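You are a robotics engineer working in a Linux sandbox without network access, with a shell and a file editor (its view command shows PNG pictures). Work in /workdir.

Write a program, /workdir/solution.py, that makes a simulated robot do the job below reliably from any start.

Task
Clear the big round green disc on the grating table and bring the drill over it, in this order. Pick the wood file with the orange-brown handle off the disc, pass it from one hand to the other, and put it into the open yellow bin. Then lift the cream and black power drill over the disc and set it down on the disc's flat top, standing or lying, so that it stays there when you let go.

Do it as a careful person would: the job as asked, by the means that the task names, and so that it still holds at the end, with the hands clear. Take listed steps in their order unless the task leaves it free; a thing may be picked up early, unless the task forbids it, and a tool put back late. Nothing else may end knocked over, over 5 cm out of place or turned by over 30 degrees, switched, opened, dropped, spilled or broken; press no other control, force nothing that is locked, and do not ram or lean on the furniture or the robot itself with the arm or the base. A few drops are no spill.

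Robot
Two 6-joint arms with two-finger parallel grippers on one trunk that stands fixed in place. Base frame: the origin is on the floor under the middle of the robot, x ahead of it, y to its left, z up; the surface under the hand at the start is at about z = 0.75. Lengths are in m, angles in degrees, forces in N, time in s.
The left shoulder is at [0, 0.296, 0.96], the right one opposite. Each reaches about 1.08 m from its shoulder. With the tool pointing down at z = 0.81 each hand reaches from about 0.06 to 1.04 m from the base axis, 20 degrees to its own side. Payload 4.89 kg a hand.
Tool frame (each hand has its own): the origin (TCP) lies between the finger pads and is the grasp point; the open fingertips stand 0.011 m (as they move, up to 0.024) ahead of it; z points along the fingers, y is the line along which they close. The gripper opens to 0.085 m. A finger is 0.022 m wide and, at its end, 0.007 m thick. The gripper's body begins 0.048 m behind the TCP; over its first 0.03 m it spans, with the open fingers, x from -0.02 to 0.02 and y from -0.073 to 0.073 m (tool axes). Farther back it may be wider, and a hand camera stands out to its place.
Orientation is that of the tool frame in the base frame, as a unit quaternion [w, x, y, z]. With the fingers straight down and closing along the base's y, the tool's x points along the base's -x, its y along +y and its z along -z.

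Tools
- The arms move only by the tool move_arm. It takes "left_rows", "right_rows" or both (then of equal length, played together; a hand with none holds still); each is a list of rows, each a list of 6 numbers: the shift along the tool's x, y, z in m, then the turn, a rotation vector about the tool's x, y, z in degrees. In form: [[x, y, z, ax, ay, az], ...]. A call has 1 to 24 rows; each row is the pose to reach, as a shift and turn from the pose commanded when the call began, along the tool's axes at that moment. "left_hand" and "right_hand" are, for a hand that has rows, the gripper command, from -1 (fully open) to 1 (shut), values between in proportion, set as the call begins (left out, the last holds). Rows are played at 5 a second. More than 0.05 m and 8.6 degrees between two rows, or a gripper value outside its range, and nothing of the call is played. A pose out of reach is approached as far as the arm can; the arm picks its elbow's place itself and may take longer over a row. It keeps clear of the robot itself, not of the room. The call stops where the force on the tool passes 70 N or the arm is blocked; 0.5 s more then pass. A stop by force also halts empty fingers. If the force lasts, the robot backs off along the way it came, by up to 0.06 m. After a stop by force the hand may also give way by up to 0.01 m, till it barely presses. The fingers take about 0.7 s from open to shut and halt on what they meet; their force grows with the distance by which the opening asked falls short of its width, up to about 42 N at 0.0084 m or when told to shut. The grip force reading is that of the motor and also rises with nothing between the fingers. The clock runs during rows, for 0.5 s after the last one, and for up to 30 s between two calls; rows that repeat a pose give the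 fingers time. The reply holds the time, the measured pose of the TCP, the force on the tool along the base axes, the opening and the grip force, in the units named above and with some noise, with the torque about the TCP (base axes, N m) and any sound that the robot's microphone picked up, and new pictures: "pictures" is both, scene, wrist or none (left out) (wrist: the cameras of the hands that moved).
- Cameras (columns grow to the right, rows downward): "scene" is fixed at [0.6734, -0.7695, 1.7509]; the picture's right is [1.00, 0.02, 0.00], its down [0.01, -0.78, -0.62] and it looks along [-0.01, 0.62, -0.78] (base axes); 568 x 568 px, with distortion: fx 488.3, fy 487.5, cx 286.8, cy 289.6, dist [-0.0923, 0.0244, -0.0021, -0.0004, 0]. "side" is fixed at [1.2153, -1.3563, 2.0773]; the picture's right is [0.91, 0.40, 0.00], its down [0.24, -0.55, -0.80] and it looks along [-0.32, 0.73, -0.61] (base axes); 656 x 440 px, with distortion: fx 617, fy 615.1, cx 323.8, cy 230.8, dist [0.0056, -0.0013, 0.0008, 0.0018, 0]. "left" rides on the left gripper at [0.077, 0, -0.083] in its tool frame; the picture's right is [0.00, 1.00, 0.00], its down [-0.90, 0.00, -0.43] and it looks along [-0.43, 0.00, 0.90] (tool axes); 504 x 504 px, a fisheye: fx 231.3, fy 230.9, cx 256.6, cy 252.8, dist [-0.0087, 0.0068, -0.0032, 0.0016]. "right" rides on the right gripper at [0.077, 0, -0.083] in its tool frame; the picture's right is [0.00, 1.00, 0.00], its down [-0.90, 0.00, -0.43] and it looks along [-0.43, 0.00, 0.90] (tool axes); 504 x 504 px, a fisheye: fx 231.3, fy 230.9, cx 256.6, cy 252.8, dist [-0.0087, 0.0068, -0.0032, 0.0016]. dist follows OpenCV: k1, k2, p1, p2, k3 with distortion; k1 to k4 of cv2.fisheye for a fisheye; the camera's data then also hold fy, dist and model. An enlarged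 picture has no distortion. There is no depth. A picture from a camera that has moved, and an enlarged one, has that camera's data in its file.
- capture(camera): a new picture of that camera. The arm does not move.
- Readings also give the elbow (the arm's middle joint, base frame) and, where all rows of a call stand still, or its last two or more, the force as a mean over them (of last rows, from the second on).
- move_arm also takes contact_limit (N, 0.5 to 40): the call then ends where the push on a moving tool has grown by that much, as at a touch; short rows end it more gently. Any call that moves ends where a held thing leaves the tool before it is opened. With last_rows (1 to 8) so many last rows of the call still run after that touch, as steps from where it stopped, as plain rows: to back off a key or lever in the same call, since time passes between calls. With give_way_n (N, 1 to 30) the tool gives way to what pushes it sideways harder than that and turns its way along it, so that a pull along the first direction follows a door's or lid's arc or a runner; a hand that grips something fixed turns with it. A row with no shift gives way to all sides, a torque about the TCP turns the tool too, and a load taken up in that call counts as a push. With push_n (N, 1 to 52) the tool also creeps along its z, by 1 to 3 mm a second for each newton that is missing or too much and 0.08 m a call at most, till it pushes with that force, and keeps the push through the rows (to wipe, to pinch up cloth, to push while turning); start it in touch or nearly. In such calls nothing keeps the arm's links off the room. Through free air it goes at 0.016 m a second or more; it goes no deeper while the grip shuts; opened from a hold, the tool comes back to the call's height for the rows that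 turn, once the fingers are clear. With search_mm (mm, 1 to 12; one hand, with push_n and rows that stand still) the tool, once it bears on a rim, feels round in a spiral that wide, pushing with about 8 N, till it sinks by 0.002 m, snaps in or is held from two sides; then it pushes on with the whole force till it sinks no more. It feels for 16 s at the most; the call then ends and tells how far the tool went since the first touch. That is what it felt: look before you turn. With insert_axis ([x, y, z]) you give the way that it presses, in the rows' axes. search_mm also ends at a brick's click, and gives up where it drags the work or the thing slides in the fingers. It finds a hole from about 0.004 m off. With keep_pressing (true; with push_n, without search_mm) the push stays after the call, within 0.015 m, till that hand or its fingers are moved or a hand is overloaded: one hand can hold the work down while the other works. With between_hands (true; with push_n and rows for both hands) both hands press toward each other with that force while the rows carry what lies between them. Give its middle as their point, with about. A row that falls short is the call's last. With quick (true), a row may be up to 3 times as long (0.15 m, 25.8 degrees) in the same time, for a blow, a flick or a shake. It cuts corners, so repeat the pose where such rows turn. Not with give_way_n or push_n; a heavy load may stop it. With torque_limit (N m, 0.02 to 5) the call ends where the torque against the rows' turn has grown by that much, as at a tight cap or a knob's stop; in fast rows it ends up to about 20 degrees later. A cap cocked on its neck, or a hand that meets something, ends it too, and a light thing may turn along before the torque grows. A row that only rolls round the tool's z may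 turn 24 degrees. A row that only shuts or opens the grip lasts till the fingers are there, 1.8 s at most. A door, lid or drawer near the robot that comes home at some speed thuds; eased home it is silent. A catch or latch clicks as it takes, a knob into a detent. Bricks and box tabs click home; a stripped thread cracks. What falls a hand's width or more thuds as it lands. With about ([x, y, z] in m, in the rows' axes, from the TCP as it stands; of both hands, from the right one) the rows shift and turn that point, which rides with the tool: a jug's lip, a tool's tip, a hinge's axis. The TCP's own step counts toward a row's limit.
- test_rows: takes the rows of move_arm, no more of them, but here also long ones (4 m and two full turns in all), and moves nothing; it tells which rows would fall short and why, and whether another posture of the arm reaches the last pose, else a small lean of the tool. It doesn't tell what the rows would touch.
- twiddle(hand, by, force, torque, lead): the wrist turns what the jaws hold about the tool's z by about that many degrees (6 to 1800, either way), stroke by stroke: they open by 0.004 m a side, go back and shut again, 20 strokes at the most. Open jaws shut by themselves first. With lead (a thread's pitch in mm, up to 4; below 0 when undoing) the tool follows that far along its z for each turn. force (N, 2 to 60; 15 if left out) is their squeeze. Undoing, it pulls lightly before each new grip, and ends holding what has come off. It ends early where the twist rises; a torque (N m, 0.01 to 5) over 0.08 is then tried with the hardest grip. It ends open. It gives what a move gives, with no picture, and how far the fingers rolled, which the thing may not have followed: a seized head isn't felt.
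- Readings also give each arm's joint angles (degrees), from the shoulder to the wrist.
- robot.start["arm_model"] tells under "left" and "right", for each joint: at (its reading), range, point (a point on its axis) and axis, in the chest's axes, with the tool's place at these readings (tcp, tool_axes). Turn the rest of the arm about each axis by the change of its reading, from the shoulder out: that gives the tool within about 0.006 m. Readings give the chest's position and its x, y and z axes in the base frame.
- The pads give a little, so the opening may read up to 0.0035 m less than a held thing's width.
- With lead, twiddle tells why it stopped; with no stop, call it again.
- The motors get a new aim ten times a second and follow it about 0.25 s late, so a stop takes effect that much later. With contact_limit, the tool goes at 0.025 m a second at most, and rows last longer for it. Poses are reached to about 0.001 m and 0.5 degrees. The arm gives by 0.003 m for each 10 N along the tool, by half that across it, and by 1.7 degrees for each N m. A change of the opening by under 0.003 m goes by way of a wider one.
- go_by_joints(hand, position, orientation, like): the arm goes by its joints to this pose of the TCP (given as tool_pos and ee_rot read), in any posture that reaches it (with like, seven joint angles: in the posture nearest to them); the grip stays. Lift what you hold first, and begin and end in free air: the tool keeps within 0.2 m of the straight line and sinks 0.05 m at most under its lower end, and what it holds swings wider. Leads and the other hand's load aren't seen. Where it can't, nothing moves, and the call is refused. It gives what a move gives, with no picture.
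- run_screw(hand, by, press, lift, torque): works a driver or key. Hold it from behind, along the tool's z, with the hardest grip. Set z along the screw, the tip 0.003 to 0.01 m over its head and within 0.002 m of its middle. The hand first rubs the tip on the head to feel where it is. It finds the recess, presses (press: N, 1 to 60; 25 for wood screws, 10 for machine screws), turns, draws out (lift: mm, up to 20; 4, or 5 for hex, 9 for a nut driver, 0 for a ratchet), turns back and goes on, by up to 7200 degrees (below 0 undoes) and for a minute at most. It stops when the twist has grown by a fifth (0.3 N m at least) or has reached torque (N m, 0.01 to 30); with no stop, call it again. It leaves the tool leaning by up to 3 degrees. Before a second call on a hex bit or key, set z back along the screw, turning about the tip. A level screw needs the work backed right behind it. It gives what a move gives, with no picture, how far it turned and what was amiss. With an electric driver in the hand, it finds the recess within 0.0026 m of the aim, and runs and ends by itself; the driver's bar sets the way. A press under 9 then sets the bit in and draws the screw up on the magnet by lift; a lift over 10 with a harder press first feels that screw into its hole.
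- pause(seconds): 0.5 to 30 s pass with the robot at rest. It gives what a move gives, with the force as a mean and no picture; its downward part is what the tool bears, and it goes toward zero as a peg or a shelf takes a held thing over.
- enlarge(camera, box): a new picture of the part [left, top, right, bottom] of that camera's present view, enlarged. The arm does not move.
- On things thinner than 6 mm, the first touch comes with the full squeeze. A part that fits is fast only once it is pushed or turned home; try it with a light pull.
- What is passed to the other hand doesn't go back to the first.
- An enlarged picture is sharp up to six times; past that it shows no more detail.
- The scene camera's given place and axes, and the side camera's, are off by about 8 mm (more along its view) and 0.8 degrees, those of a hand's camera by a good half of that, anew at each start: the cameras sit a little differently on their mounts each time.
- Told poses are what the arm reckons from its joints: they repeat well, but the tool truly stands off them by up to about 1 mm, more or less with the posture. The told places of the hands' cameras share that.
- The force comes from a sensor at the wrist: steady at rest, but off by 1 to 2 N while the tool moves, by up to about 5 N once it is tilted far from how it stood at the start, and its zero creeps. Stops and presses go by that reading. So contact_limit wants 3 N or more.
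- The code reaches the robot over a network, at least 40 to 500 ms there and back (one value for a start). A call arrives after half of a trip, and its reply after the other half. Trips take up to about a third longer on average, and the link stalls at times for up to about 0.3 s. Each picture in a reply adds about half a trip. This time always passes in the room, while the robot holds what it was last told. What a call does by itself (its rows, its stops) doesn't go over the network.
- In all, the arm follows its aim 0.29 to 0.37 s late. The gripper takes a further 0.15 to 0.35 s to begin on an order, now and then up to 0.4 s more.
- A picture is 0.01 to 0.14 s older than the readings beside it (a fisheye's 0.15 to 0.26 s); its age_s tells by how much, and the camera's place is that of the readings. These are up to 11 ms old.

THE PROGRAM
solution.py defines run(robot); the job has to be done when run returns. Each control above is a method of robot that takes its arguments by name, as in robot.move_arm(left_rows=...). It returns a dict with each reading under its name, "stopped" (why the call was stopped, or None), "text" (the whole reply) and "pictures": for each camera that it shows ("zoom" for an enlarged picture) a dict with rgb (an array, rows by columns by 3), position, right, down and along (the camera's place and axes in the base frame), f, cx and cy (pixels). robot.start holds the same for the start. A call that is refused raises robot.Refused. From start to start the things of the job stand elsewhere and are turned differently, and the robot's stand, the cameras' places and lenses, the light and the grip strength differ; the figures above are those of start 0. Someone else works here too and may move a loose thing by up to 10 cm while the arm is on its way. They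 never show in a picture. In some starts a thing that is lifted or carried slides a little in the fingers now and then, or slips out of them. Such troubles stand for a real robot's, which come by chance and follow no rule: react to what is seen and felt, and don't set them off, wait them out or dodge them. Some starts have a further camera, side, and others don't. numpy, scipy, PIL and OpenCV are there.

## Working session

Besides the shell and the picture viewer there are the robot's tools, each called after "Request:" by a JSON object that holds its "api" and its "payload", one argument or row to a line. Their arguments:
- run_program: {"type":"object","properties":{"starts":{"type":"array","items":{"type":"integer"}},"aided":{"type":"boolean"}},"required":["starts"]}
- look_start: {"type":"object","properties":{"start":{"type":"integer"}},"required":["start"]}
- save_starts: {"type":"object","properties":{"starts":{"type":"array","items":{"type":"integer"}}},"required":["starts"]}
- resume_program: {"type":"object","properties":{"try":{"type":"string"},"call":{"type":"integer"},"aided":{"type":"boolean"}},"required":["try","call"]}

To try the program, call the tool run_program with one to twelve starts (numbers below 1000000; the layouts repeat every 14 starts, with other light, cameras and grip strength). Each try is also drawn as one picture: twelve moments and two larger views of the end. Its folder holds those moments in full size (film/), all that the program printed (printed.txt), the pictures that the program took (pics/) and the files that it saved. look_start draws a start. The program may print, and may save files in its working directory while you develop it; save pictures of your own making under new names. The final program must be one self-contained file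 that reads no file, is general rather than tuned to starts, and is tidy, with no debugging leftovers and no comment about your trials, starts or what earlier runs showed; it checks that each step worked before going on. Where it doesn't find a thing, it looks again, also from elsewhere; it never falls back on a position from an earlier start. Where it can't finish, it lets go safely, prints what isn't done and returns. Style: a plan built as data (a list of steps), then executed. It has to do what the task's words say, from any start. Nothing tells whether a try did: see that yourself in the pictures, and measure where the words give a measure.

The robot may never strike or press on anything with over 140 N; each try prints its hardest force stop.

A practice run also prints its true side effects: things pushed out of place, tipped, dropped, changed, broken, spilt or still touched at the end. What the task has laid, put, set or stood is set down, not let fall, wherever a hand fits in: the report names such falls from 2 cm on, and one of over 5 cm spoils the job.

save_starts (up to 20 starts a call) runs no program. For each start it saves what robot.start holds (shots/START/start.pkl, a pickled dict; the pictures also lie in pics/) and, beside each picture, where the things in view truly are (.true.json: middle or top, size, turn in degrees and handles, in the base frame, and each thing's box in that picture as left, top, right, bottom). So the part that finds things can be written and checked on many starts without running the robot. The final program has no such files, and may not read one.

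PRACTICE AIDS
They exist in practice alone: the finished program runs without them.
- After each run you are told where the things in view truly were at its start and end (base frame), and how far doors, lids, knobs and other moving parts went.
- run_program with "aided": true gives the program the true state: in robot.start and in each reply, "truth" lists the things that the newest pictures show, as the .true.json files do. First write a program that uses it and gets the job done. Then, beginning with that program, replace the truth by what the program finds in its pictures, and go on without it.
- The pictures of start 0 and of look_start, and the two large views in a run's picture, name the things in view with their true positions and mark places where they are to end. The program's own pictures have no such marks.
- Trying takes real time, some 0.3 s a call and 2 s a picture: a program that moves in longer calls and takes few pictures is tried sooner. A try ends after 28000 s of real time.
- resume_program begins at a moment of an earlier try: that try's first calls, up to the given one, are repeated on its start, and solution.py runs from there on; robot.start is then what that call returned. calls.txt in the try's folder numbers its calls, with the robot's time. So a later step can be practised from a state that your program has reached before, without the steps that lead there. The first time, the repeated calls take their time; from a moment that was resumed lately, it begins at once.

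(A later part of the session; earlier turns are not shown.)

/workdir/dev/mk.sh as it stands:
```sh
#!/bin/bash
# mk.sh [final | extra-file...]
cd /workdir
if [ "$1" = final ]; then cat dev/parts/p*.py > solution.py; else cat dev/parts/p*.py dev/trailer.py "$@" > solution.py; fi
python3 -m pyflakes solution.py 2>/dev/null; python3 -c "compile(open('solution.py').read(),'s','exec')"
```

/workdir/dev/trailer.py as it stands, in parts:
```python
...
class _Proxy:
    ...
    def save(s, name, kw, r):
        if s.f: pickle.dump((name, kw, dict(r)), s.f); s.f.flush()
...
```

Request:
{"api": "run_program", "payload": {
  "starts": [212,213,214,215,216,217,218,219,220,221,222,223]
}}

```text
start 212: the program ran to its end; ended at 353 s after 149 calls; force stops 0; side effects: none; picture: runs/030_start212/film.png
truly, at the start (base frame, m): wood file middle [0.575, -0.309, 1.012], turned 70.0 degrees; parts bin middle [0.578, 0.063, 0.812], turned 64.0 degrees; power drill middle [0.888, 0.058, 0.888], turned 180.0 degrees; green disc top top [0.714, -0.406, 0.997], turned 0.0 degrees; round green disc middle [0.715, -0.406, 0.888], turned 0.0 degrees
truly, at the end (base frame, m): wood file middle [0.579, 0.063, 0.763], turned 122.0 degrees; parts bin middle [0.578, 0.062, 0.812], turned 62.0 degrees; power drill middle [0.722, -0.426, 1.136], turned 135.0 degrees; green disc top top [0.714, -0.406, 0.997], turned 0.0 degrees; drill chuck middle [0.634, -0.338, 1.195], turned to -0.0 degrees (shut 0.0, open 360.0); drill torque collar middle [0.66, -0.364, 1.195], turned to 240.0 degrees (shut 0.0, open 240.0); drill speed switch middle [0.71, -0.414, 1.229], slid to 0.0 (shut 0.0, open 0.012); drill direction switch middle [0.711, -0.422, 1.163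], slid to 0.005 (shut -0.005, open 0.005); drill trigger middle [0.699, -0.403, 1.145], slid to -0.0 (shut 0.0, open 0.009); battery release button middle [0.667, -0.371, 1.034], turned to -0.0 degrees (shut 0.0, open 12.0); drill battery middle [0.709, -0.413, 1.023], turned 135.0 degrees
truly, parts that move: drill chuck turns from 0 (shut) to 360 (open) degrees: 0 at the start, 0 to 0 on the way, -0 at the end; drill torque collar turns from 0 (shut) to 240 (open) degrees: 240 at the start, 240 to 240 on the way, 240 at the end; drill speed switch slides from 0 (shut) to 12 (open) mm: 0 at the start, 0 to 0 on the way, 0 at the end; drill trigger slides from 0 (shut) to 9 (open) mm: -0 at the start, -0 to -0 on the way, -0 at the end; drill direction switch slides from -5 (shut) to 5 (open) mm: 5 at the start, 5 to 5 on the way, 5 at the end; battery release button turns from 0 (shut) to 12 (open) degrees: -0 at the start, -0 to -0 on the way, -0 at the end
Setback in 'pick up the file': the file slipped out of the right hand
Setback in 'pick up the file': the file slipped out of the right hand
Setback in 'pick up the file': the file slipped out of the right hand
Done: the file is in the bin and the drill is on the disc.

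start 213: the program ran to its end; ended at 230 s after 100 calls; force stops 0; side effects: none; picture: runs/030_start213/film.png
truly, at the start (base frame, m): wood file middle [0.625, -0.285, 1.012], turned 75.0 degrees; parts bin middle [0.845, 0.272, 0.812], turned 111.0 degrees; power drill middle [0.888, 0.058, 0.888], turned 180.0 degrees; green disc top top [0.714, -0.406, 0.997], turned 0.0 degrees
truly, at the end (base frame, m): wood file middle [0.839, 0.271, 0.767], turned -131.0 degrees; parts bin middle [0.845, 0.272, 0.812], turned 111.0 degrees; power drill middle [0.733, -0.424, 1.136], turned 135.0 degrees; green disc top top [0.714, -0.406, 0.997], turned 0.0 degrees; drill chuck middle [0.646, -0.335, 1.195], turned to -0.0 degrees (shut 0.0, open 360.0); drill torque collar middle [0.672, -0.362, 1.195], turned to 240.0 degrees (shut 0.0, open 240.0); drill speed switch middle [0.722, -0.412, 1.229], slid to 0.0 (shut 0.0, open 0.012); drill direction switch middle [0.723, -0.42, 1.163], slid to 0.005 (shut -0.005, open 0.005); drill trigger middle [0.711, -0.401, 1.145], slid to -0.0 (shut 0.0, open 0.009); battery release button middle [0.679, -0.368, 1.034], turned to -0.0 degrees (shut 0.0, open 12.0); drill battery middle [0.721, -0.411, 1.023], turned 135.0 degrees
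truly, parts that move: drill chuck turns from 0 (shut) to 360 (open) degrees: 0 at the start, 0 to 0 on the way, -0 at the end; drill torque collar turns from 0 (shut) to 240 (open) degrees: 240 at the start, 240 to 240 on the way, 240 at the end; drill speed switch slides from 0 (shut) to 12 (open) mm: 0 at the start, 0 to 0 on the way, 0 at the end; drill trigger slides from 0 (shut) to 9 (open) mm: -0 at the start, -0 to -0 on the way, -0 at the end; drill direction switch slides from -5 (shut) to 5 (open) mm: 5 at the start, 5 to 5 on the way, 5 at the end; battery release button turns from 0 (shut) to 12 (open) degrees: -0 at the start, -0 to -0 on the way, -0 at the end
Done: the file is in the bin and the drill is on the disc.

start 214: the program ran to its end; ended at 264 s after 106 calls; force stops 0; side effects: none; picture: runs/030_start214/film.png
truly, at the start (base frame, m): wood file middle [0.638, -0.351, 1.012], turned 172.0 degrees; parts bin middle [0.564, 0.249, 0.812], turned -175.0 degrees; power drill middle [0.888, 0.058, 0.888], turned 180.0 degrees; green disc top top [0.714, -0.406, 0.997], turned 0.0 degrees
truly, at the end (base frame, m): wood file middle [0.562, 0.246, 0.768], turned -111.0 degrees; parts bin middle [0.564, 0.249, 0.812], turned -175.0 degrees; power drill middle [0.722, -0.427, 1.136], turned 134.0 degrees; drill chuck middle [0.636, -0.337, 1.195], turned to -0.0 degrees (shut 0.0, open 360.0); drill torque collar middle [0.662, -0.364, 1.195], turned to 240.0 degrees (shut 0.0, open 240.0); drill speed switch middle [0.711, -0.415, 1.229], slid to 0.0 (shut 0.0, open 0.012); drill direction switch middle [0.712, -0.423, 1.163], slid to 0.005 (shut -0.005, open 0.005); drill trigger middle [0.701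, -0.404, 1.145], slid to -0.0 (shut 0.0, open 0.009); battery release button middle [0.668, -0.371, 1.034], turned to -0.0 degrees (shut 0.0, open 12.0); drill battery middle [0.71, -0.414, 1.023], turned 134.0 degrees
truly, parts that move: drill chuck turns from 0 (shut) to 360 (open) degrees: 0 at the start, 0 to 0 on the way, -0 at the end; drill torque collar turns from 0 (shut) to 240 (open) degrees: 240 at the start, 240 to 240 on the way, 240 at the end; drill speed switch slides from 0 (shut) to 12 (open) mm: 0 at the start, 0 to 0 on the way, 0 at the end; drill trigger slides from 0 (shut) to 9 (open) mm: -0 at the start, -0 to -0 on the way, -0 at the end; drill direction switch slides from -5 (shut) to 5 (open) mm: 5 at the start, 5 to 5 on the way, 5 at the end; battery release button turns from 0 (shut) to 12 (open) degrees: -0 at the start, -0 to -0 on the way, -0 at the end
Done: the file is in the bin and the drill is on the disc.

start 215: the program ran to its end; ended at 312 s after 123 calls; force stops 0; side effects: none; picture: runs/030_start215/film.png
truly, at the start (base frame, m): wood file middle [0.701, -0.372, 1.012], turned 141.0 degrees; parts bin middle [0.738, 0.128, 0.812], turned -16.0 degrees; power drill middle [0.938, 0.108, 0.888], turned 180.0 degrees; green disc top top [0.764, -0.356, 0.997], turned 0.0 degrees
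truly, at the end (base frame, m): wood file middle [0.741, 0.13, 0.767], turned 47.0 degrees; parts bin middle [0.738, 0.128, 0.812], turned -16.0 degrees; power drill middle [0.768, -0.369, 1.136], turned 135.0 degrees; green disc top top [0.764, -0.356, 0.997], turned 0.0 degrees; drill chuck middle [0.68, -0.281, 1.195], turned to 0.0 degrees (shut 0.0, open 360.0); drill torque collar middle [0.707, -0.308, 1.195], turned to 240.0 degrees (shut 0.0, open 240.0); drill speed switch middle [0.757, -0.358, 1.229], slid to -0.0 (shut 0.0, open 0.012); drill direction switch middle [0.758, -0.366, 1.163], slid to 0.005 (shut -0.005, open 0.005); drill trigger middle [0.746, -0.347, 1.145], slid to -0.0 (shut 0.0, open 0.009); battery release button middle [0.713, -0.314, 1.034], turned to -0.0 degrees (shut 0.0, open 12.0); drill battery middle [0.756, -0.356, 1.023], turned 135.0 degrees
truly, parts that move: drill chuck turns from 0 (shut) to 360 (open) degrees: 0 at the start, 0 to 0 on the way, 0 at the end; drill torque collar turns from 0 (shut) to 240 (open) degrees: 240 at the start, 240 to 240 on the way, 240 at the end; drill speed switch slides from 0 (shut) to 12 (open) mm: 0 at the start, 0 to 0 on the way, -0 at the end; drill trigger slides from 0 (shut) to 9 (open) mm: -0 at the start, -0 to -0 on the way, -0 at the end; drill direction switch slides from -5 (shut) to 5 (open) mm: 5 at the start, 5 to 5 on the way, 5 at the end; battery release button turns from 0 (shut) to 12 (open) degrees: -0 at the start, -0 to -0 on the way, -0 at the end
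Done: the file is in the bin and the drill is on the disc.

start 216: the program ran to its end; ended at 292 s after 129 calls; force stops 0; side effects: none; picture: runs/030_start216/film.png
truly, at the start (base frame, m): wood file middle [0.814, -0.579, 1.012], turned -97.0 degrees; parts bin middle [0.744, 0.23, 0.812], turned 159.0 degrees; power drill middle [0.938, 0.008, 0.888], turned 180.0 degrees; green disc top top [0.764, -0.456, 0.997], turned 0.0 degrees
truly, at the end (base frame, m): wood file middle [0.747, 0.231, 0.767], turned -85.0 degrees; parts bin middle [0.747, 0.235, 0.812], turned 158.0 degrees; power drill middle [0.772, -0.456, 1.136], turned 135.0 degrees; green disc top top [0.764, -0.456, 0.997], turned 0.0 degrees; drill chuck middle [0.683, -0.368, 1.195], turned to -0.0 degrees (shut 0.0, open 360.0); drill torque collar middle [0.71, -0.395, 1.195], turned to 240.0 degrees (shut 0.0, open 240.0); drill speed switch middle [0.76, -0.445, 1.229], slid to 0.0 (shut 0.0, open 0.012); drill trigger middle [0.749, -0.434, 1.145], slid to -0.0 (shut 0.0, open 0.009); battery release button middle [0.716, -0.402, 1.034], turned to -0.0 degrees (shut 0.0, open 12.0); drill battery middle [0.759, -0.444, 1.023], turned 135.0 degrees
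truly, parts that move: drill chuck turns from 0 (shut) to 360 (open) degrees: 0 at the start, 0 to 0 on the way, -0 at the end; drill torque collar turns from 0 (shut) to 240 (open) degrees: 240 at the start, 240 to 240 on the way, 240 at the end; drill speed switch slides from 0 (shut) to 12 (open) mm: 0 at the start, 0 to 0 on the way, 0 at the end; drill trigger slides from 0 (shut) to 9 (open) mm: -0 at the start, -0 to -0 on the way, -0 at the end; battery release button turns from 0 (shut) to 12 (open) degrees: -0 at the start, -0 to -0 on the way, -0 at the end; drill direction switch slides from -5 (shut) to 5 (open) mm: 5 at the start, 5 to 5 on the way, 5 at the end
Setback in 'pick up the file': the file slipped out of the right hand
Setback in 'pass the file': the file slipped out of the right hand
Done: the file is in the bin and the drill is on the disc.

start 217: the program ran to its end; ended at 245 s after 111 calls; force stops 0; side effects: none; picture: runs/030_start217/film.png
truly, at the start (base frame, m): wood file middle [0.85, -0.334, 1.012], turned 83.0 degrees; parts bin middle [0.69, 0.39, 0.812], turned -120.0 degrees; power drill middle [0.938, 0.108, 0.888], turned 180.0 degrees; green disc top top [0.764, -0.356, 0.997], turned 0.0 degrees
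truly, at the end (base frame, m): wood file middle [0.697, 0.385, 0.767], turned -2.0 degrees; parts bin middle [0.691, 0.39, 0.812], turned -120.0 degrees; power drill middle [0.778, -0.37, 1.136], turned 150.0 degrees; drill chuck middle [0.67, -0.307, 1.195], turned to -0.0 degrees (shut 0.0, open 360.0); drill torque collar middle [0.703, -0.326, 1.195], turned to 240.0 degrees (shut 0.0, open 240.0); drill speed switch middle [0.764, -0.362, 1.229], slid to -0.0 (shut 0.0, open 0.012); drill trigger middle [0.751, -0.354, 1.145], slid to -0.0 (shut 0.0, open 0.009); battery release button middle [0.711, -0.331, 1.034], turned to -0.0 degrees (shut 0.0, open 12.0); drill battery middle [0.762, -0.361, 1.023], turned 150.0 degrees
truly, parts that move: drill chuck turns from 0 (shut) to 360 (open) degrees: 0 at the start, 0 to 0 on the way, -0 at the end; drill torque collar turns from 0 (shut) to 240 (open) degrees: 240 at the start, 240 to 240 on the way, 240 at the end; drill speed switch slides from 0 (shut) to 12 (open) mm: 0 at the start, 0 to 0 on the way, -0 at the end; drill trigger slides from 0 (shut) to 9 (open) mm: -0 at the start, -0 to -0 on the way, -0 at the end; battery release button turns from 0 (shut) to 12 (open) degrees: -0 at the start, -0 to -0 on the way, -0 at the end; drill direction switch slides from -5 (shut) to 5 (open) mm: 5 at the start, 5 to 5 on the way, 5 at the end
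Setback in 'pick up the file': the right hand missed the file
Done: the file is in the bin and the drill is on the disc.

start 218: the program ran to its end; ended at 257 s after 112 calls; force stops 0; side effects: none; picture: runs/030_start218/film.png
truly, at the start (base frame, m): wood file middle [0.836, -0.489, 1.012], turned -159.0 degrees; parts bin middle [0.805, 0.214, 0.812], turned 120.0 degrees; power drill middle [0.938, 0.008, 0.888], turned 180.0 degrees; green disc top top [0.764, -0.456, 0.997], turned 0.0 degrees
truly, at the end (base frame, m): wood file middle [0.813, 0.21, 0.767], turned -117.0 degrees; parts bin middle [0.807, 0.215, 0.812], turned 120.0 degrees; power drill middle [0.771, -0.471, 1.136], turned 135.0 degrees; drill chuck middle [0.682, -0.383, 1.195], turned to -0.0 degrees (shut 0.0, open 360.0); drill torque collar middle [0.709, -0.41, 1.195], turned to 240.0 degrees (shut 0.0, open 240.0); drill speed switch middle [0.759, -0.46, 1.229], slid to 0.0 (shut 0.0, open 0.012); drill trigger middle [0.748, -0.449, 1.145], slid to -0.0 (shut 0.0, open 0.009); drill direction switch middle [0.76, -0.467, 1.163], slid to 0.005 (shut -0.005, open 0.005); battery release button middle [0.716, -0.416, 1.034], turned to -0.0 degrees (shut 0.0, open 12.0); drill battery middle [0.758, -0.458, 1.023], turned 135.0 degrees
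truly, parts that move: drill chuck turns from 0 (shut) to 360 (open) degrees: 0 at the start, 0 to 0 on the way, -0 at the end; drill torque collar turns from 0 (shut) to 240 (open) degrees: 240 at the start, 240 to 240 on the way, 240 at the end; drill speed switch slides from 0 (shut) to 12 (open) mm: 0 at the start, 0 to 0 on the way, 0 at the end; drill trigger slides from 0 (shut) to 9 (open) mm: -0 at the start, -0 to -0 on the way, -0 at the end; drill direction switch slides from -5 (shut) to 5 (open) mm: 5 at the start, 5 to 5 on the way, 5 at the end; battery release button turns from 0 (shut) to 12 (open) degrees: -0 at the start, -0 to -0 on the way, -0 at the end
Setback in 'pick up the file': the file slipped out of the right hand
Done: the file is in the bin and the drill is on the disc.

start 219: the program ran to its end; ended at 556 s after 209 calls; force stops 0; side effects: none; picture: runs/030_start219/film.png
truly, at the start (base frame, m): wood file middle [0.799, -0.48, 1.012], turned -3.0 degrees; parts bin middle [0.569, 0.338, 0.812], turned -86.0 degrees; power drill middle [0.888, 0.058, 0.888], turned 180.0 degrees; green disc top top [0.714, -0.406, 0.997], turned 0.0 degrees; drill chuck middle [0.763, 0.058, 0.948], turned to 0.0 degrees (shut 0.0, open 360.0); drill torque collar middle [0.801, 0.058, 0.948], turned to 240.0 degrees (shut 0.0, open 240.0)
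truly, at the end (base frame, m): wood file middle [0.569, 0.347, 0.767], turned 36.0 degrees; parts bin middle [0.569, 0.34, 0.812], turned -87.0 degrees; power drill middle [0.696, -0.408, 1.136], turned 134.0 degrees; green disc top top [0.714, -0.406, 0.997], turned 0.0 degrees; drill chuck middle [0.609, -0.319, 1.195], turned to 0.0 degrees (shut 0.0, open 360.0); drill torque collar middle [0.635, -0.346, 1.195], turned to 240.0 degrees (shut 0.0, open 240.0); drill speed switch middle [0.685, -0.397, 1.229], slid to 0.0 (shut 0.0, open 0.012); drill direction switch middle [0.686, -0.404, 1.163], slid to 0.005 (shut -0.005, open 0.005); drill trigger middle [0.674, -0.386, 1.145], slid to -0.0 (shut 0.0, open 0.009); battery release button middle [0.642, -0.353, 1.034], turned to -0.0 degrees (shut 0.0, open 12.0); drill battery middle [0.684, -0.395, 1.023], turned 134.0 degrees
truly, parts that move: drill chuck turns from 0 (shut) to 360 (open) degrees: 0 at the start, 0 to 0 on the way, 0 at the end; drill torque collar turns from 0 (shut) to 240 (open) degrees: 240 at the start, 240 to 240 on the way, 240 at the end; drill speed switch slides from 0 (shut) to 12 (open) mm: 0 at the start, 0 to 0 on the way, 0 at the end; drill trigger slides from 0 (shut) to 9 (open) mm: -0 at the start, -0 to -0 on the way, -0 at the end; drill direction switch slides from -5 (shut) to 5 (open) mm: 5 at the start, 5 to 5 on the way, 5 at the end; battery release button turns from 0 (shut) to 12 (open) degrees: -0 at the start, -0 to -0 on the way, -0 at the end
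Setback in 'put the file into the bin': the file slipped out of the left hand
Setback in 'pick up the file': the left hand has no clear way
Setback in 'pick up the file': the left hand has no clear way
Setback in 'put the file into the bin': there is no way to bring the file into the bin
Setback in 'put the file into the bin': the file slipped out of the left hand
Setback in 'pick up the file': the file slipped out of the left hand
Setback in 'pick up the file': the file slipped out of the left hand
Setback in 'pick up the file': the file slipped out of the left hand
Done: the file is in the bin and the drill is on the disc.

start 220: the program ran to its end; ended at 224 s after 98 calls; force stops 0; side effects: none; picture: runs/030_start220/film.png
truly, at the start (base frame, m): wood file middle [0.614, -0.538, 1.011], turned -156.0 degrees; parts bin middle [0.519, 0.191, 0.812], turned -133.0 degrees; power drill middle [0.888, 0.058, 0.888], turned 180.0 degrees; green disc top top [0.714, -0.406, 0.997], turned 0.0 degrees
truly, at the end (base frame, m): wood file middle [0.491, 0.208, 0.793], turned 116.0 degrees; parts bin middle [0.52, 0.192, 0.812], turned -133.0 degrees; power drill middle [0.73, -0.419, 1.136], turned 135.0 degrees; green disc top top [0.714, -0.406, 0.997], turned 0.0 degrees; drill chuck middle [0.642, -0.331, 1.195], turned to 0.0 degrees (shut 0.0, open 360.0); drill torque collar middle [0.668, -0.357, 1.195], turned to 240.0 degrees (shut 0.0, open 240.0); drill speed switch middle [0.719, -0.407, 1.229], slid to 0.0 (shut 0.0, open 0.012); drill direction switch middle [0.72, -0.415, 1.163], slid to 0.005 (shut -0.005, open 0.005); drill trigger middle [0.708, -0.396, 1.145], slid to -0.0 (shut 0.0, open 0.009);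 battery release button middle [0.675, -0.364, 1.034], turned to -0.0 degrees (shut 0.0, open 12.0); drill battery middle [0.717, -0.406, 1.023], turned 135.0 degrees
truly, parts that move: drill chuck turns from 0 (shut) to 360 (open) degrees: 0 at the start, 0 to 0 on the way, 0 at the end; drill torque collar turns from 0 (shut) to 240 (open) degrees: 240 at the start, 240 to 240 on the way, 240 at the end; drill speed switch slides from 0 (shut) to 12 (open) mm: 0 at the start, 0 to 0 on the way, 0 at the end; drill trigger slides from 0 (shut) to 9 (open) mm: -0 at the start, -0 to -0 on the way, -0 at the end; drill direction switch slides from -5 (shut) to 5 (open) mm: 5 at the start, 5 to 5 on the way, 5 at the end; battery release button turns from 0 (shut) to 12 (open) degrees: -0 at the start, -0 to -0 on the way, -0 at the end
Setback in 'put the file into the bin': the file slipped out of the left hand
Done: the file is in the bin and the drill is on the disc.

start 221: the program ran to its end; ended at 330 s after 139 calls; force stops 0; side effects: none; picture: runs/030_start221/film.png
truly, at the start (base frame, m): wood file middle [0.742, -0.276, 1.012], turned -137.0 degrees; parts bin middle [0.649, 0.353, 0.812], turned 105.0 degrees; power drill middle [0.888, 0.058, 0.888], turned 180.0 degrees; green disc top top [0.714, -0.406, 0.997], turned 0.0 degrees; drill chuck middle [0.763, 0.058, 0.948], turned to 0.0 degrees (shut 0.0, open 360.0); drill torque collar middle [0.801, 0.058, 0.948], turned to 240.0 degrees (shut 0.0, open 240.0)
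truly, at the end (base frame, m): wood file middle [0.65, 0.349, 0.767], turned -133.0 degrees; parts bin middle [0.649, 0.353, 0.812], turned 105.0 degrees; power drill middle [0.712, -0.421, 1.136], turned 136.0 degrees; green disc top top [0.714, -0.406, 0.997], turned 0.0 degrees; drill chuck middle [0.622, -0.335, 1.195], turned to 0.0 degrees (shut 0.0, open 360.0); drill torque collar middle [0.649, -0.361, 1.195], turned to 240.0 degrees (shut 0.0, open 240.0); drill speed switch middle [0.7, -0.41, 1.229], slid to 0.0 (shut 0.0, open 0.012); drill direction switch middle [0.701, -0.418, 1.163], slid to 0.005 (shut -0.005, open 0.005); drill trigger middle [0.689, -0.399, 1.145], slid to -0.0 (shut 0.0, open 0.009); battery release button middle [0.656, -0.367, 1.034], turned to -0.0 degrees (shut 0.0, open 12.0); drill battery middle [0.699, -0.409, 1.023], turned 136.0 degrees
truly, parts that move: drill chuck turns from 0 (shut) to 360 (open) degrees: 0 at the start, 0 to 0 on the way, 0 at the end; drill torque collar turns from 0 (shut) to 240 (open) degrees: 240 at the start, 240 to 240 on the way, 240 at the end; drill speed switch slides from 0 (shut) to 12 (open) mm: 0 at the start, 0 to 0 on the way, 0 at the end; drill trigger slides from 0 (shut) to 9 (open) mm: -0 at the start, -0 to -0 on the way, -0 at the end; drill direction switch slides from -5 (shut) to 5 (open) mm: 5 at the start, 5 to 5 on the way, 5 at the end; battery release button turns from 0 (shut) to 12 (open) degrees: -0 at the start, -0 to -0 on the way, -0 at the end
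Setback in 'put the file into the bin': the file slipped out of the left hand
Setback in 'pick up the file': the file slipped out of the left hand
Done: the file is in the bin and the drill is on the disc.

start 222: the program ran to its end; ended at 270 s after 113 calls; force stops 0; side effects: none; picture: runs/030_start222/film.png
truly, at the start (base frame, m): wood file middle [0.657, -0.297, 1.012], turned 97.0 degrees; parts bin middle [0.652, 0.221, 0.812], turned -43.0 degrees; power drill middle [0.888, 0.058, 0.888], turned 180.0 degrees; green disc top top [0.714, -0.406, 0.997], turned 0.0 degrees
truly, at the end (base frame, m): wood file middle [0.655, 0.216, 0.767], turned 14.0 degrees; parts bin middle [0.651, 0.222, 0.812], turned -44.0 degrees; power drill middle [0.706, -0.422, 1.136], turned 135.0 degrees; green disc top top [0.714, -0.406, 0.997], turned 0.0 degrees; drill chuck middle [0.618, -0.334, 1.195], turned to -0.0 degrees (shut 0.0, open 360.0); drill torque collar middle [0.645, -0.361, 1.195], turned to 240.0 degrees (shut 0.0, open 240.0); drill speed switch middle [0.695, -0.411, 1.229], slid to 0.0 (shut 0.0, open 0.012); drill direction switch middle [0.696, -0.419, 1.163], slid to 0.005 (shut -0.005, open 0.005); drill trigger middle [0.684, -0.4, 1.145], slid to -0.0 (shut 0.0, open 0.009); battery release button middle [0.651, -0.367, 1.034], turned to -0.0 degrees (shut 0.0, open 12.0); drill battery middle [0.693, -0.41, 1.023], turned 135.0 degrees
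truly, parts that move: drill chuck turns from 0 (shut) to 360 (open) degrees: 0 at the start, 0 to 0 on the way, -0 at the end; drill torque collar turns from 0 (shut) to 240 (open) degrees: 240 at the start, 240 to 240 on the way, 240 at the end; drill speed switch slides from 0 (shut) to 12 (open) mm: 0 at the start, 0 to 0 on the way, 0 at the end; drill trigger slides from 0 (shut) to 9 (open) mm: -0 at the start, -0 to -0 on the way, -0 at the end; drill direction switch slides from -5 (shut) to 5 (open) mm: 5 at the start, 5 to 5 on the way, 5 at the end; battery release button turns from 0 (shut) to 12 (open) degrees: -0 at the start, -0 to -0 on the way, -0 at the end
Setback in 'pick up the file': the right hand missed the file
Done: the file is in the bin and the drill is on the disc.

start 223: the program ran to its end; ended at 244 s after 105 calls; force stops 0; side effects: none; picture: runs/030_start223/film.png
truly, at the start (base frame, m): wood file middle [0.758, -0.288, 1.012], turned 175.0 degrees; parts bin middle [0.795, 0.375, 0.812], turned 63.0 degrees; power drill middle [0.888, 0.158, 0.888], turned 180.0 degrees; green disc top top [0.714, -0.306, 0.997], turned 0.0 degrees
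truly, at the end (base frame, m): wood file middle [0.793, 0.377, 0.767], turned 126.0 degrees; parts bin middle [0.795, 0.375, 0.812], turned 63.0 degrees; power drill middle [0.729, -0.306, 1.136], turned 150.0 degrees; drill chuck middle [0.621, -0.243, 1.195], turned to -0.0 degrees (shut 0.0, open 360.0); drill torque collar middle [0.653, -0.262, 1.195], turned to 240.0 degrees (shut 0.0, open 240.0); drill speed switch middle [0.715, -0.298, 1.229], slid to 0.0 (shut 0.0, open 0.012); drill direction switch middle [0.718, -0.305, 1.163], slid to 0.005 (shut -0.005, open 0.005); drill trigger middle [0.701, -0.29, 1.145], slid to -0.0 (shut 0.0, open 0.009); battery release button middle [0.661, -0.267, 1.034], turned to -0.0 degrees (shut 0.0, open 12.0); drill battery middle [0.713, -0.297, 1.023], turned 150.0 degrees
truly, parts that move: drill chuck turns from 0 (shut) to 360 (open) degrees: 0 at the start, 0 to 0 on the way, -0 at the end; drill torque collar turns from 0 (shut) to 240 (open) degrees: 240 at the start, 240 to 240 on the way, 240 at the end; drill speed switch slides from 0 (shut) to 12 (open) mm: 0 at the start, 0 to 0 on the way, 0 at the end; drill trigger slides from 0 (shut) to 9 (open) mm: -0 at the start, -0 to -0 on the way, -0 at the end; battery release button turns from 0 (shut) to 12 (open) degrees: -0 at the start, -0 to -0 on the way, -0 at the end; drill direction switch slides from -5 (shut) to 5 (open) mm: 5 at the start, 5 to 5 on the way, 5 at the end
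Done: the file is in the bin and the drill is on the disc.
```

View /workdir/runs/030_start220/film.png

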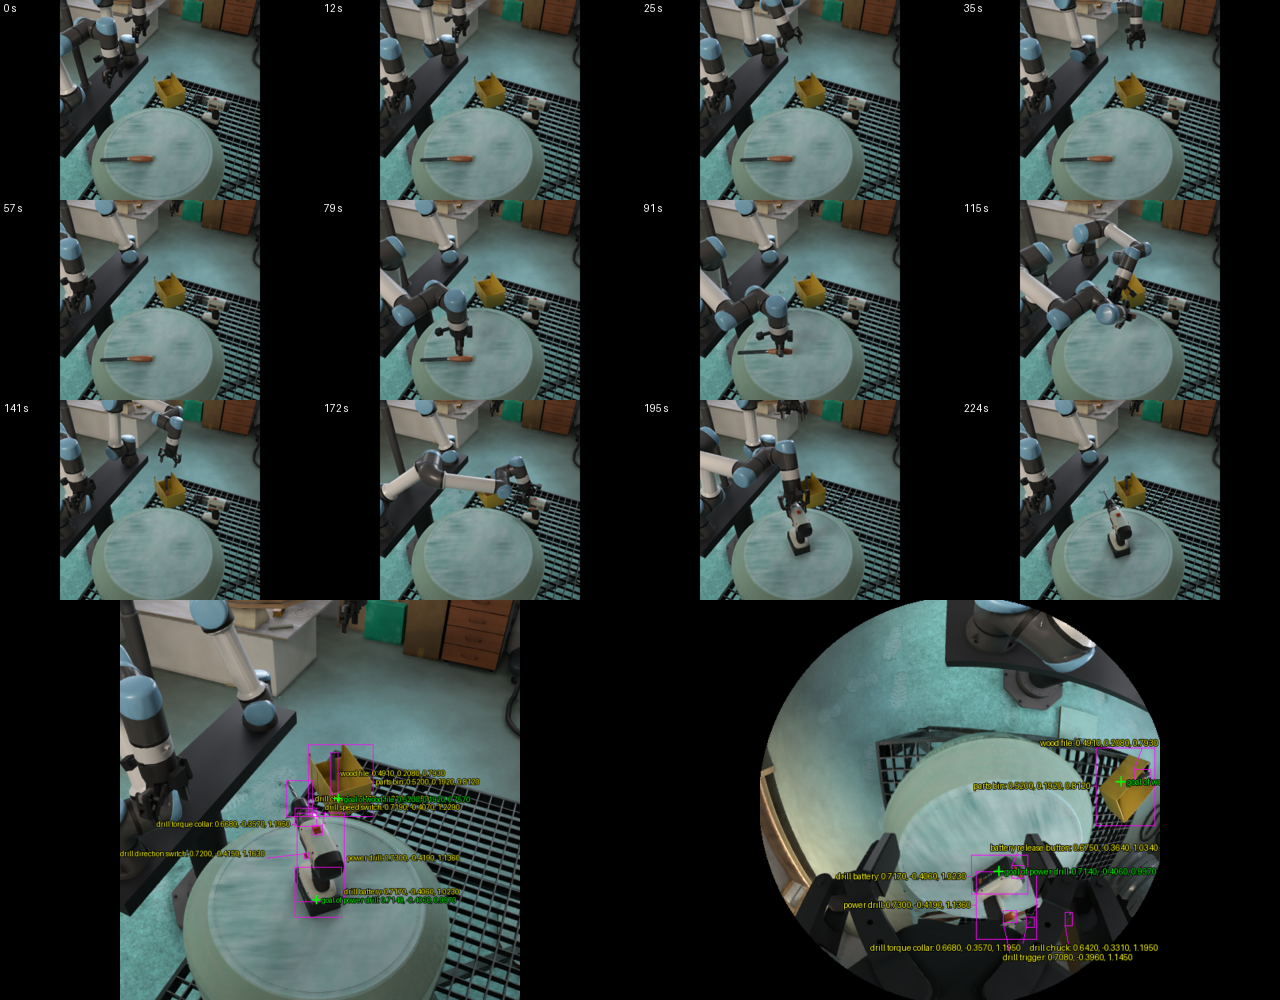

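```bash
cd /workdir; ls runs/030_start220 runs/030_start220/pics | tr '\n' ' '; cat runs/030_start220/printed.txt; sed -n '36,62p' runs/030_start212/calls.txt | tr '\n' ';'
```

```text
runs/030_start220: calls.txt film film.png pics printed.txt solution.py  runs/030_start220/pics: 000_left.json 000_left.png 000_right.json 000_right.png 000_scene.json 000_scene.png 000_side.json 000_side.png 001_scene.json 001_scene.png 002_side.json 002_side.png 004_right.json 004_right.png 007_right.json 007_right.png 009_right.json 009_right.png 013_left.json 013_left.png 016_left.json 016_left.png 020_scene.json 020_scene.png 021_side.json 021_side.png 022_scene.json 022_scene.png 023_side.json 023_side.png 024_right.json 024_right.png 025_left.json 025_left.png 028_left.json 028_left.png 029_scene.json 029_scene.png 030_side.json 030_side.png 031_right.json 031_right.png 032_left.json 032_left.png 035_left.json 035_left.png 039_right.json 039_right.png 040_scene.json 040_scene.png 041_side.json 041_side.png 042_right.json 042_right.png 043_left.json 043_left.png 046_right.json 046_right.png 048_right.json 048_right.png 052_right.json 052_right.png 056_right.json 056_right.png 064_right.json 064_right.png 065_left.json 065_left.png 074_left.json 074_left.png 075_right.json 075_right.png 086_left.json 086_left.png 089_left.json 089_left.png 094_right.json 094_right.png 096_right.json 096_right.png 099_right.json 099_right.png 108_left.json 108_left.png 109_right.json 109_right.png 118_right.json 118_right.png Setback in 'put the file into the bin': the file slipped out of the left hand
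Done: the file is in the bin and the drill is on the disc.
36 65.5 s capture;37 73.3 s move_arm;38 73.4 s capture;39 79.8 s move_arm;40 79.9 s capture;41 82.8 s move_arm;42 86.2 s move_arm;43 86.3 s capture;44 89.0 s move_arm;45 90.5 s move_arm;46 90.6 s capture;47 93.3 s move_arm;48 95.9 s move_arm;49 98.5 s pause;50 101.5 s move_arm;51 106.7 s move_arm;52 106.8 s capture;53 111.9 s move_arm;54 112.0 s capture;55 119.3 s move_arm;56 119.4 s capture;57 122.1 s move_arm;58 125.5 s move_arm;59 125.6 s capture;60 128.2 s move_arm;61 129.8 s move_arm;62 130.0 s capture;
```

```bash
cd /workdir; python3 -c "
from PIL import Image
import numpy as np
Image.fromarray(np.hstack([np.array(Image.open('runs/030_start220/pics/%s.png'%n).convert('RGB').crop((110,110,400,400)).resize((600,600),Image.BICUBIC)) for n in ('086_left','089_left')])).save('/tmp/v.png')"
```

```text
(no output)
```

View /tmp/v.png

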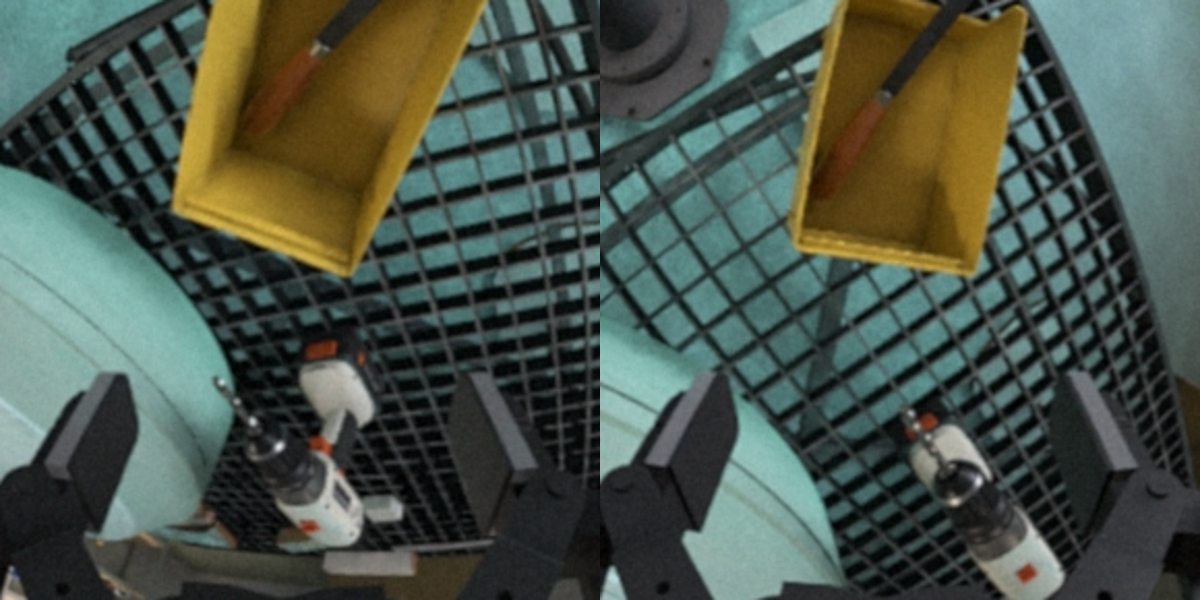

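```bash
cd /workdir; dev/mk.sh
```

```text
(no output)
```

Request:
{"api": "run_program", "payload": {
  "starts": [212,219],
  "aided": true
}}

```text
start 212: the program ran to its end; ended at 262 s after 112 calls; force stops 0; side effects: none; picture: runs/031_start212/film.png
truly, at the start (base frame, m): wood file middle [0.575, -0.309, 1.012], turned 70.0 degrees; parts bin middle [0.578, 0.063, 0.812], turned 64.0 degrees; power drill middle [0.888, 0.058, 0.888], turned 180.0 degrees; green disc top top [0.714, -0.406, 0.997], turned 0.0 degrees; round green disc middle [0.715, -0.406, 0.888], turned 0.0 degrees
truly, at the end (base frame, m): wood file middle [0.578, 0.064, 0.767], turned 126.0 degrees; parts bin middle [0.578, 0.063, 0.812], turned 64.0 degrees; power drill middle [0.714, -0.429, 1.136], turned 136.0 degrees; green disc top top [0.714, -0.406, 0.997], turned 0.0 degrees; drill chuck middle [0.624, -0.343, 1.195], turned to -0.0 degrees (shut 0.0, open 360.0); drill torque collar middle [0.651, -0.369, 1.195], turned to 240.0 degrees (shut 0.0, open 240.0); drill speed switch middle [0.703, -0.418, 1.229], slid to 0.0 (shut 0.0, open 0.012); drill trigger middle [0.691, -0.408, 1.145], slid to -0.0 (shut 0.0, open 0.009); drill direction switch middle [0.703, -0.426, 1.163], slid to 0.005 (shut -0.005, open 0.005); battery release button middle [0.658, -0.376, 1.034], turned to -0.0 degrees (shut 0.0, open 12.0); drill battery middle [0.701, -0.417, 1.023], turned 136.0 degrees
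truly, parts that move: drill chuck turns from 0 (shut) to 360 (open) degrees: 0 at the start, 0 to 0 on the way, -0 at the end; drill torque collar turns from 0 (shut) to 240 (open) degrees: 240 at the start, 240 to 240 on the way, 240 at the end; drill speed switch slides from 0 (shut) to 12 (open) mm: 0 at the start, 0 to 0 on the way, 0 at the end; drill trigger slides from 0 (shut) to 9 (open) mm: -0 at the start, -0 to -0 on the way, -0 at the end; drill direction switch slides from -5 (shut) to 5 (open) mm: 5 at the start, 5 to 5 on the way, 5 at the end; battery release button turns from 0 (shut) to 12 (open) degrees: -0 at the start, -0 to -0 on the way, -0 at the end
[44] Setback in 'pick up the file': the right hand missed the file
[112] Done: the file is in the bin and the drill is on the disc.

start 219: the program ran to its end; ended at 246 s after 98 calls; force stops 0; side effects: none; picture: runs/031_start219/film.png
truly, at the start (base frame, m): wood file middle [0.799, -0.48, 1.012], turned -3.0 degrees; parts bin middle [0.569, 0.338, 0.812], turned -86.0 degrees; power drill middle [0.888, 0.058, 0.888], turned 180.0 degrees; green disc top top [0.714, -0.406, 0.997], turned 0.0 degrees; drill chuck middle [0.763, 0.058, 0.948], turned to 0.0 degrees (shut 0.0, open 360.0); drill torque collar middle [0.801, 0.058, 0.948], turned to 240.0 degrees (shut 0.0, open 240.0)
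truly, at the end (base frame, m): wood file middle [0.572, 0.338, 0.767], turned 31.0 degrees; parts bin middle [0.569, 0.338, 0.812], turned -86.0 degrees; power drill middle [0.728, -0.424, 1.136], turned 135.0 degrees; green disc top top [0.714, -0.406, 0.997], turned 0.0 degrees; drill chuck middle [0.64, -0.335, 1.195], turned to 0.0 degrees (shut 0.0, open 360.0); drill torque collar middle [0.667, -0.362, 1.195], turned to 240.0 degrees (shut 0.0, open 240.0); drill speed switch middle [0.717, -0.412, 1.229], slid to 0.0 (shut 0.0, open 0.012); drill direction switch middle [0.718, -0.42, 1.163], slid to 0.005 (shut -0.005, open 0.005); drill trigger middle [0.706, -0.401, 1.145], slid to -0.0 (shut 0.0, open 0.009); battery release button middle [0.673, -0.369, 1.034], turned to -0.0 degrees (shut 0.0, open 12.0); drill battery middle [0.715, -0.411, 1.023], turned 135.0 degrees
truly, parts that move: drill chuck turns from 0 (shut) to 360 (open) degrees: 0 at the start, 0 to 0 on the way, 0 at the end; drill torque collar turns from 0 (shut) to 240 (open) degrees: 240 at the start, 240 to 240 on the way, 240 at the end; drill speed switch slides from 0 (shut) to 12 (open) mm: 0 at the start, 0 to 0 on the way, 0 at the end; drill trigger slides from 0 (shut) to 9 (open) mm: -0 at the start, -0 to -0 on the way, -0 at the end; drill direction switch slides from -5 (shut) to 5 (open) mm: 5 at the start, 5 to 5 on the way, 5 at the end; battery release button turns from 0 (shut) to 12 (open) degrees: -0 at the start, -0 to -0 on the way, -0 at the end
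[98] Done: the file is in the bin and the drill is on the disc.
```

```bash
cd /workdir; cp dev/final_b.py solution.py; cmp solution.py runs/030_start212/solution.py && echo same; ls runs/030_start212/pics | grep right.png | tr '\n' ' '; echo; sed -n '44,96p' runs/030_start212/calls.txt | awk '{printf "%s:%s ", $1, substr($4,1,3)}'; echo; ls runs/030_start219/pics | grep left.png | tr '\n' ' '; echo;  sed -n '60,185p' runs/030_start219/calls.txt | awk '{printf "%s:%s ", $1, substr($4,1,3)}'
```

```text
same
000_right.png 004_right.png 007_right.png 009_right.png 024_right.png 031_right.png 039_right.png 042_right.png 046_right.png 049_right.png 053_right.png 056_right.png 065_right.png 067_right.png 070_right.png 073_right.png 077_right.png 085_right.png 087_right.png 090_right.png 093_right.png 097_right.png 104_right.png 107_right.png 109_right.png 113_right.png 116_right.png 122_right.png 133_right.png 158_right.png 160_right.png 162_right.png 171_right.png 177_right.png 
44:mov 45:mov 46:cap 47:mov 48:mov 49:pau 50:mov 51:mov 52:cap 53:mov 54:cap 55:mov 56:cap 57:mov 58:mov 59:cap 60:mov 61:mov 62:cap 63:mov 64:mov 65:pau 66:mov 67:mov 68:cap 69:mov 70:cap 71:mov 72:cap 73:mov 74:mov 75:cap 76:mov 77:mov 78:cap 79:mov 80:mov 81:pau 82:mov 83:mov 84:cap 85:mov 86:cap 87:mov 88:cap 89:mov 90:mov 91:cap 92:mov 93:mov 94:cap 95:mov 96:mov 
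000_left.png 014_left.png 016_left.png 025_left.png 028_left.png 032_left.png 035_left.png 044_left.png 065_left.png 074_left.png 086_left.png 089_left.png 093_left.png 096_left.png 100_left.png 108_left.png 111_left.png 114_left.png 117_left.png 121_left.png 127_left.png 129_left.png 133_left.png 136_left.png 140_left.png 147_left.png 153_left.png 156_left.png 160_left.png 171_left.png 176_left.png 179_left.png 182_left.png 189_left.png 195_left.png 198_left.png 201_left.png 205_left.png 208_left.png 210_left.png 213_left.png 218_left.png 219_left.png 235_left.png 
60:cap 61:mov 62:mov 63:mov 64:pau 65:mov 66:mov 67:mov 68:cap 69:mov 70:cap 71:enl 72:mov 73:cap 74:mov 75:mov 76:cap 77:mov 78:mov 79:cap 80:mov 81:mov 82:mov 83:mov 84:mov 85:mov 86:cap 87:mov 88:cap 89:mov 90:mov 91:cap 92:mov 93:mov 94:cap 95:mov 96:mov 97:cap 98:mov 99:pau 100:mov 101:mov 102:cap 103:mov 104:cap 105:enl 106:mov 107:cap 108:mov 109:mov 110:cap 111:mov 112:mov 113:cap 114:mov 115:mov 116:pau 117:mov 118:mov 119:cap 120:mov 121:cap 122:enl 123:mov 124:cap 125:mov 126:mov 127:cap 128:mov 129:mov 130:cap 131:mov 132:mov 133:pau 134:mov 135:mov 136:mov 137:mov 138:cap 139:mov 140:cap 141:enl 142:mov 143:mov 144:cap 145:mov 146:mov 147:cap 148:mov 149:mov 150:cap 151:mov 152:mov 153:pau 154:mov 155:mov 156:cap 157:mov 158:cap 159:enl 160:mov 161:cap 162:mov 163:mov 164:cap 165:mov 166:mov 167:cap 168:mov 169:mov 170:cap 171:mov 172:mov 173:cap 174:mov 175:cap 176:mov 177:cap 178:mov 179:mov 180:mov 181:mov 182:cap 183:cap 184:mov 185:mov 
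```

```bash
cd /workdir; python3 -c "
from PIL import Image
import numpy as np
L=lambda r,n:np.array(Image.open('runs/030_start%d/pics/%s.png'%(r,n)).convert('RGB').crop((140,180,380,440)).resize((360,390),Image.BICUBIC))
Image.fromarray(np.vstack([np.hstack([L(212,'%03d_right'%n) for n in (56,77,97,116)]),np.hstack([L(219,'%03d_left'%n) for n in (140,160,182,205)])])).save('/tmp/v.png')"
```

```text
(no output)
```

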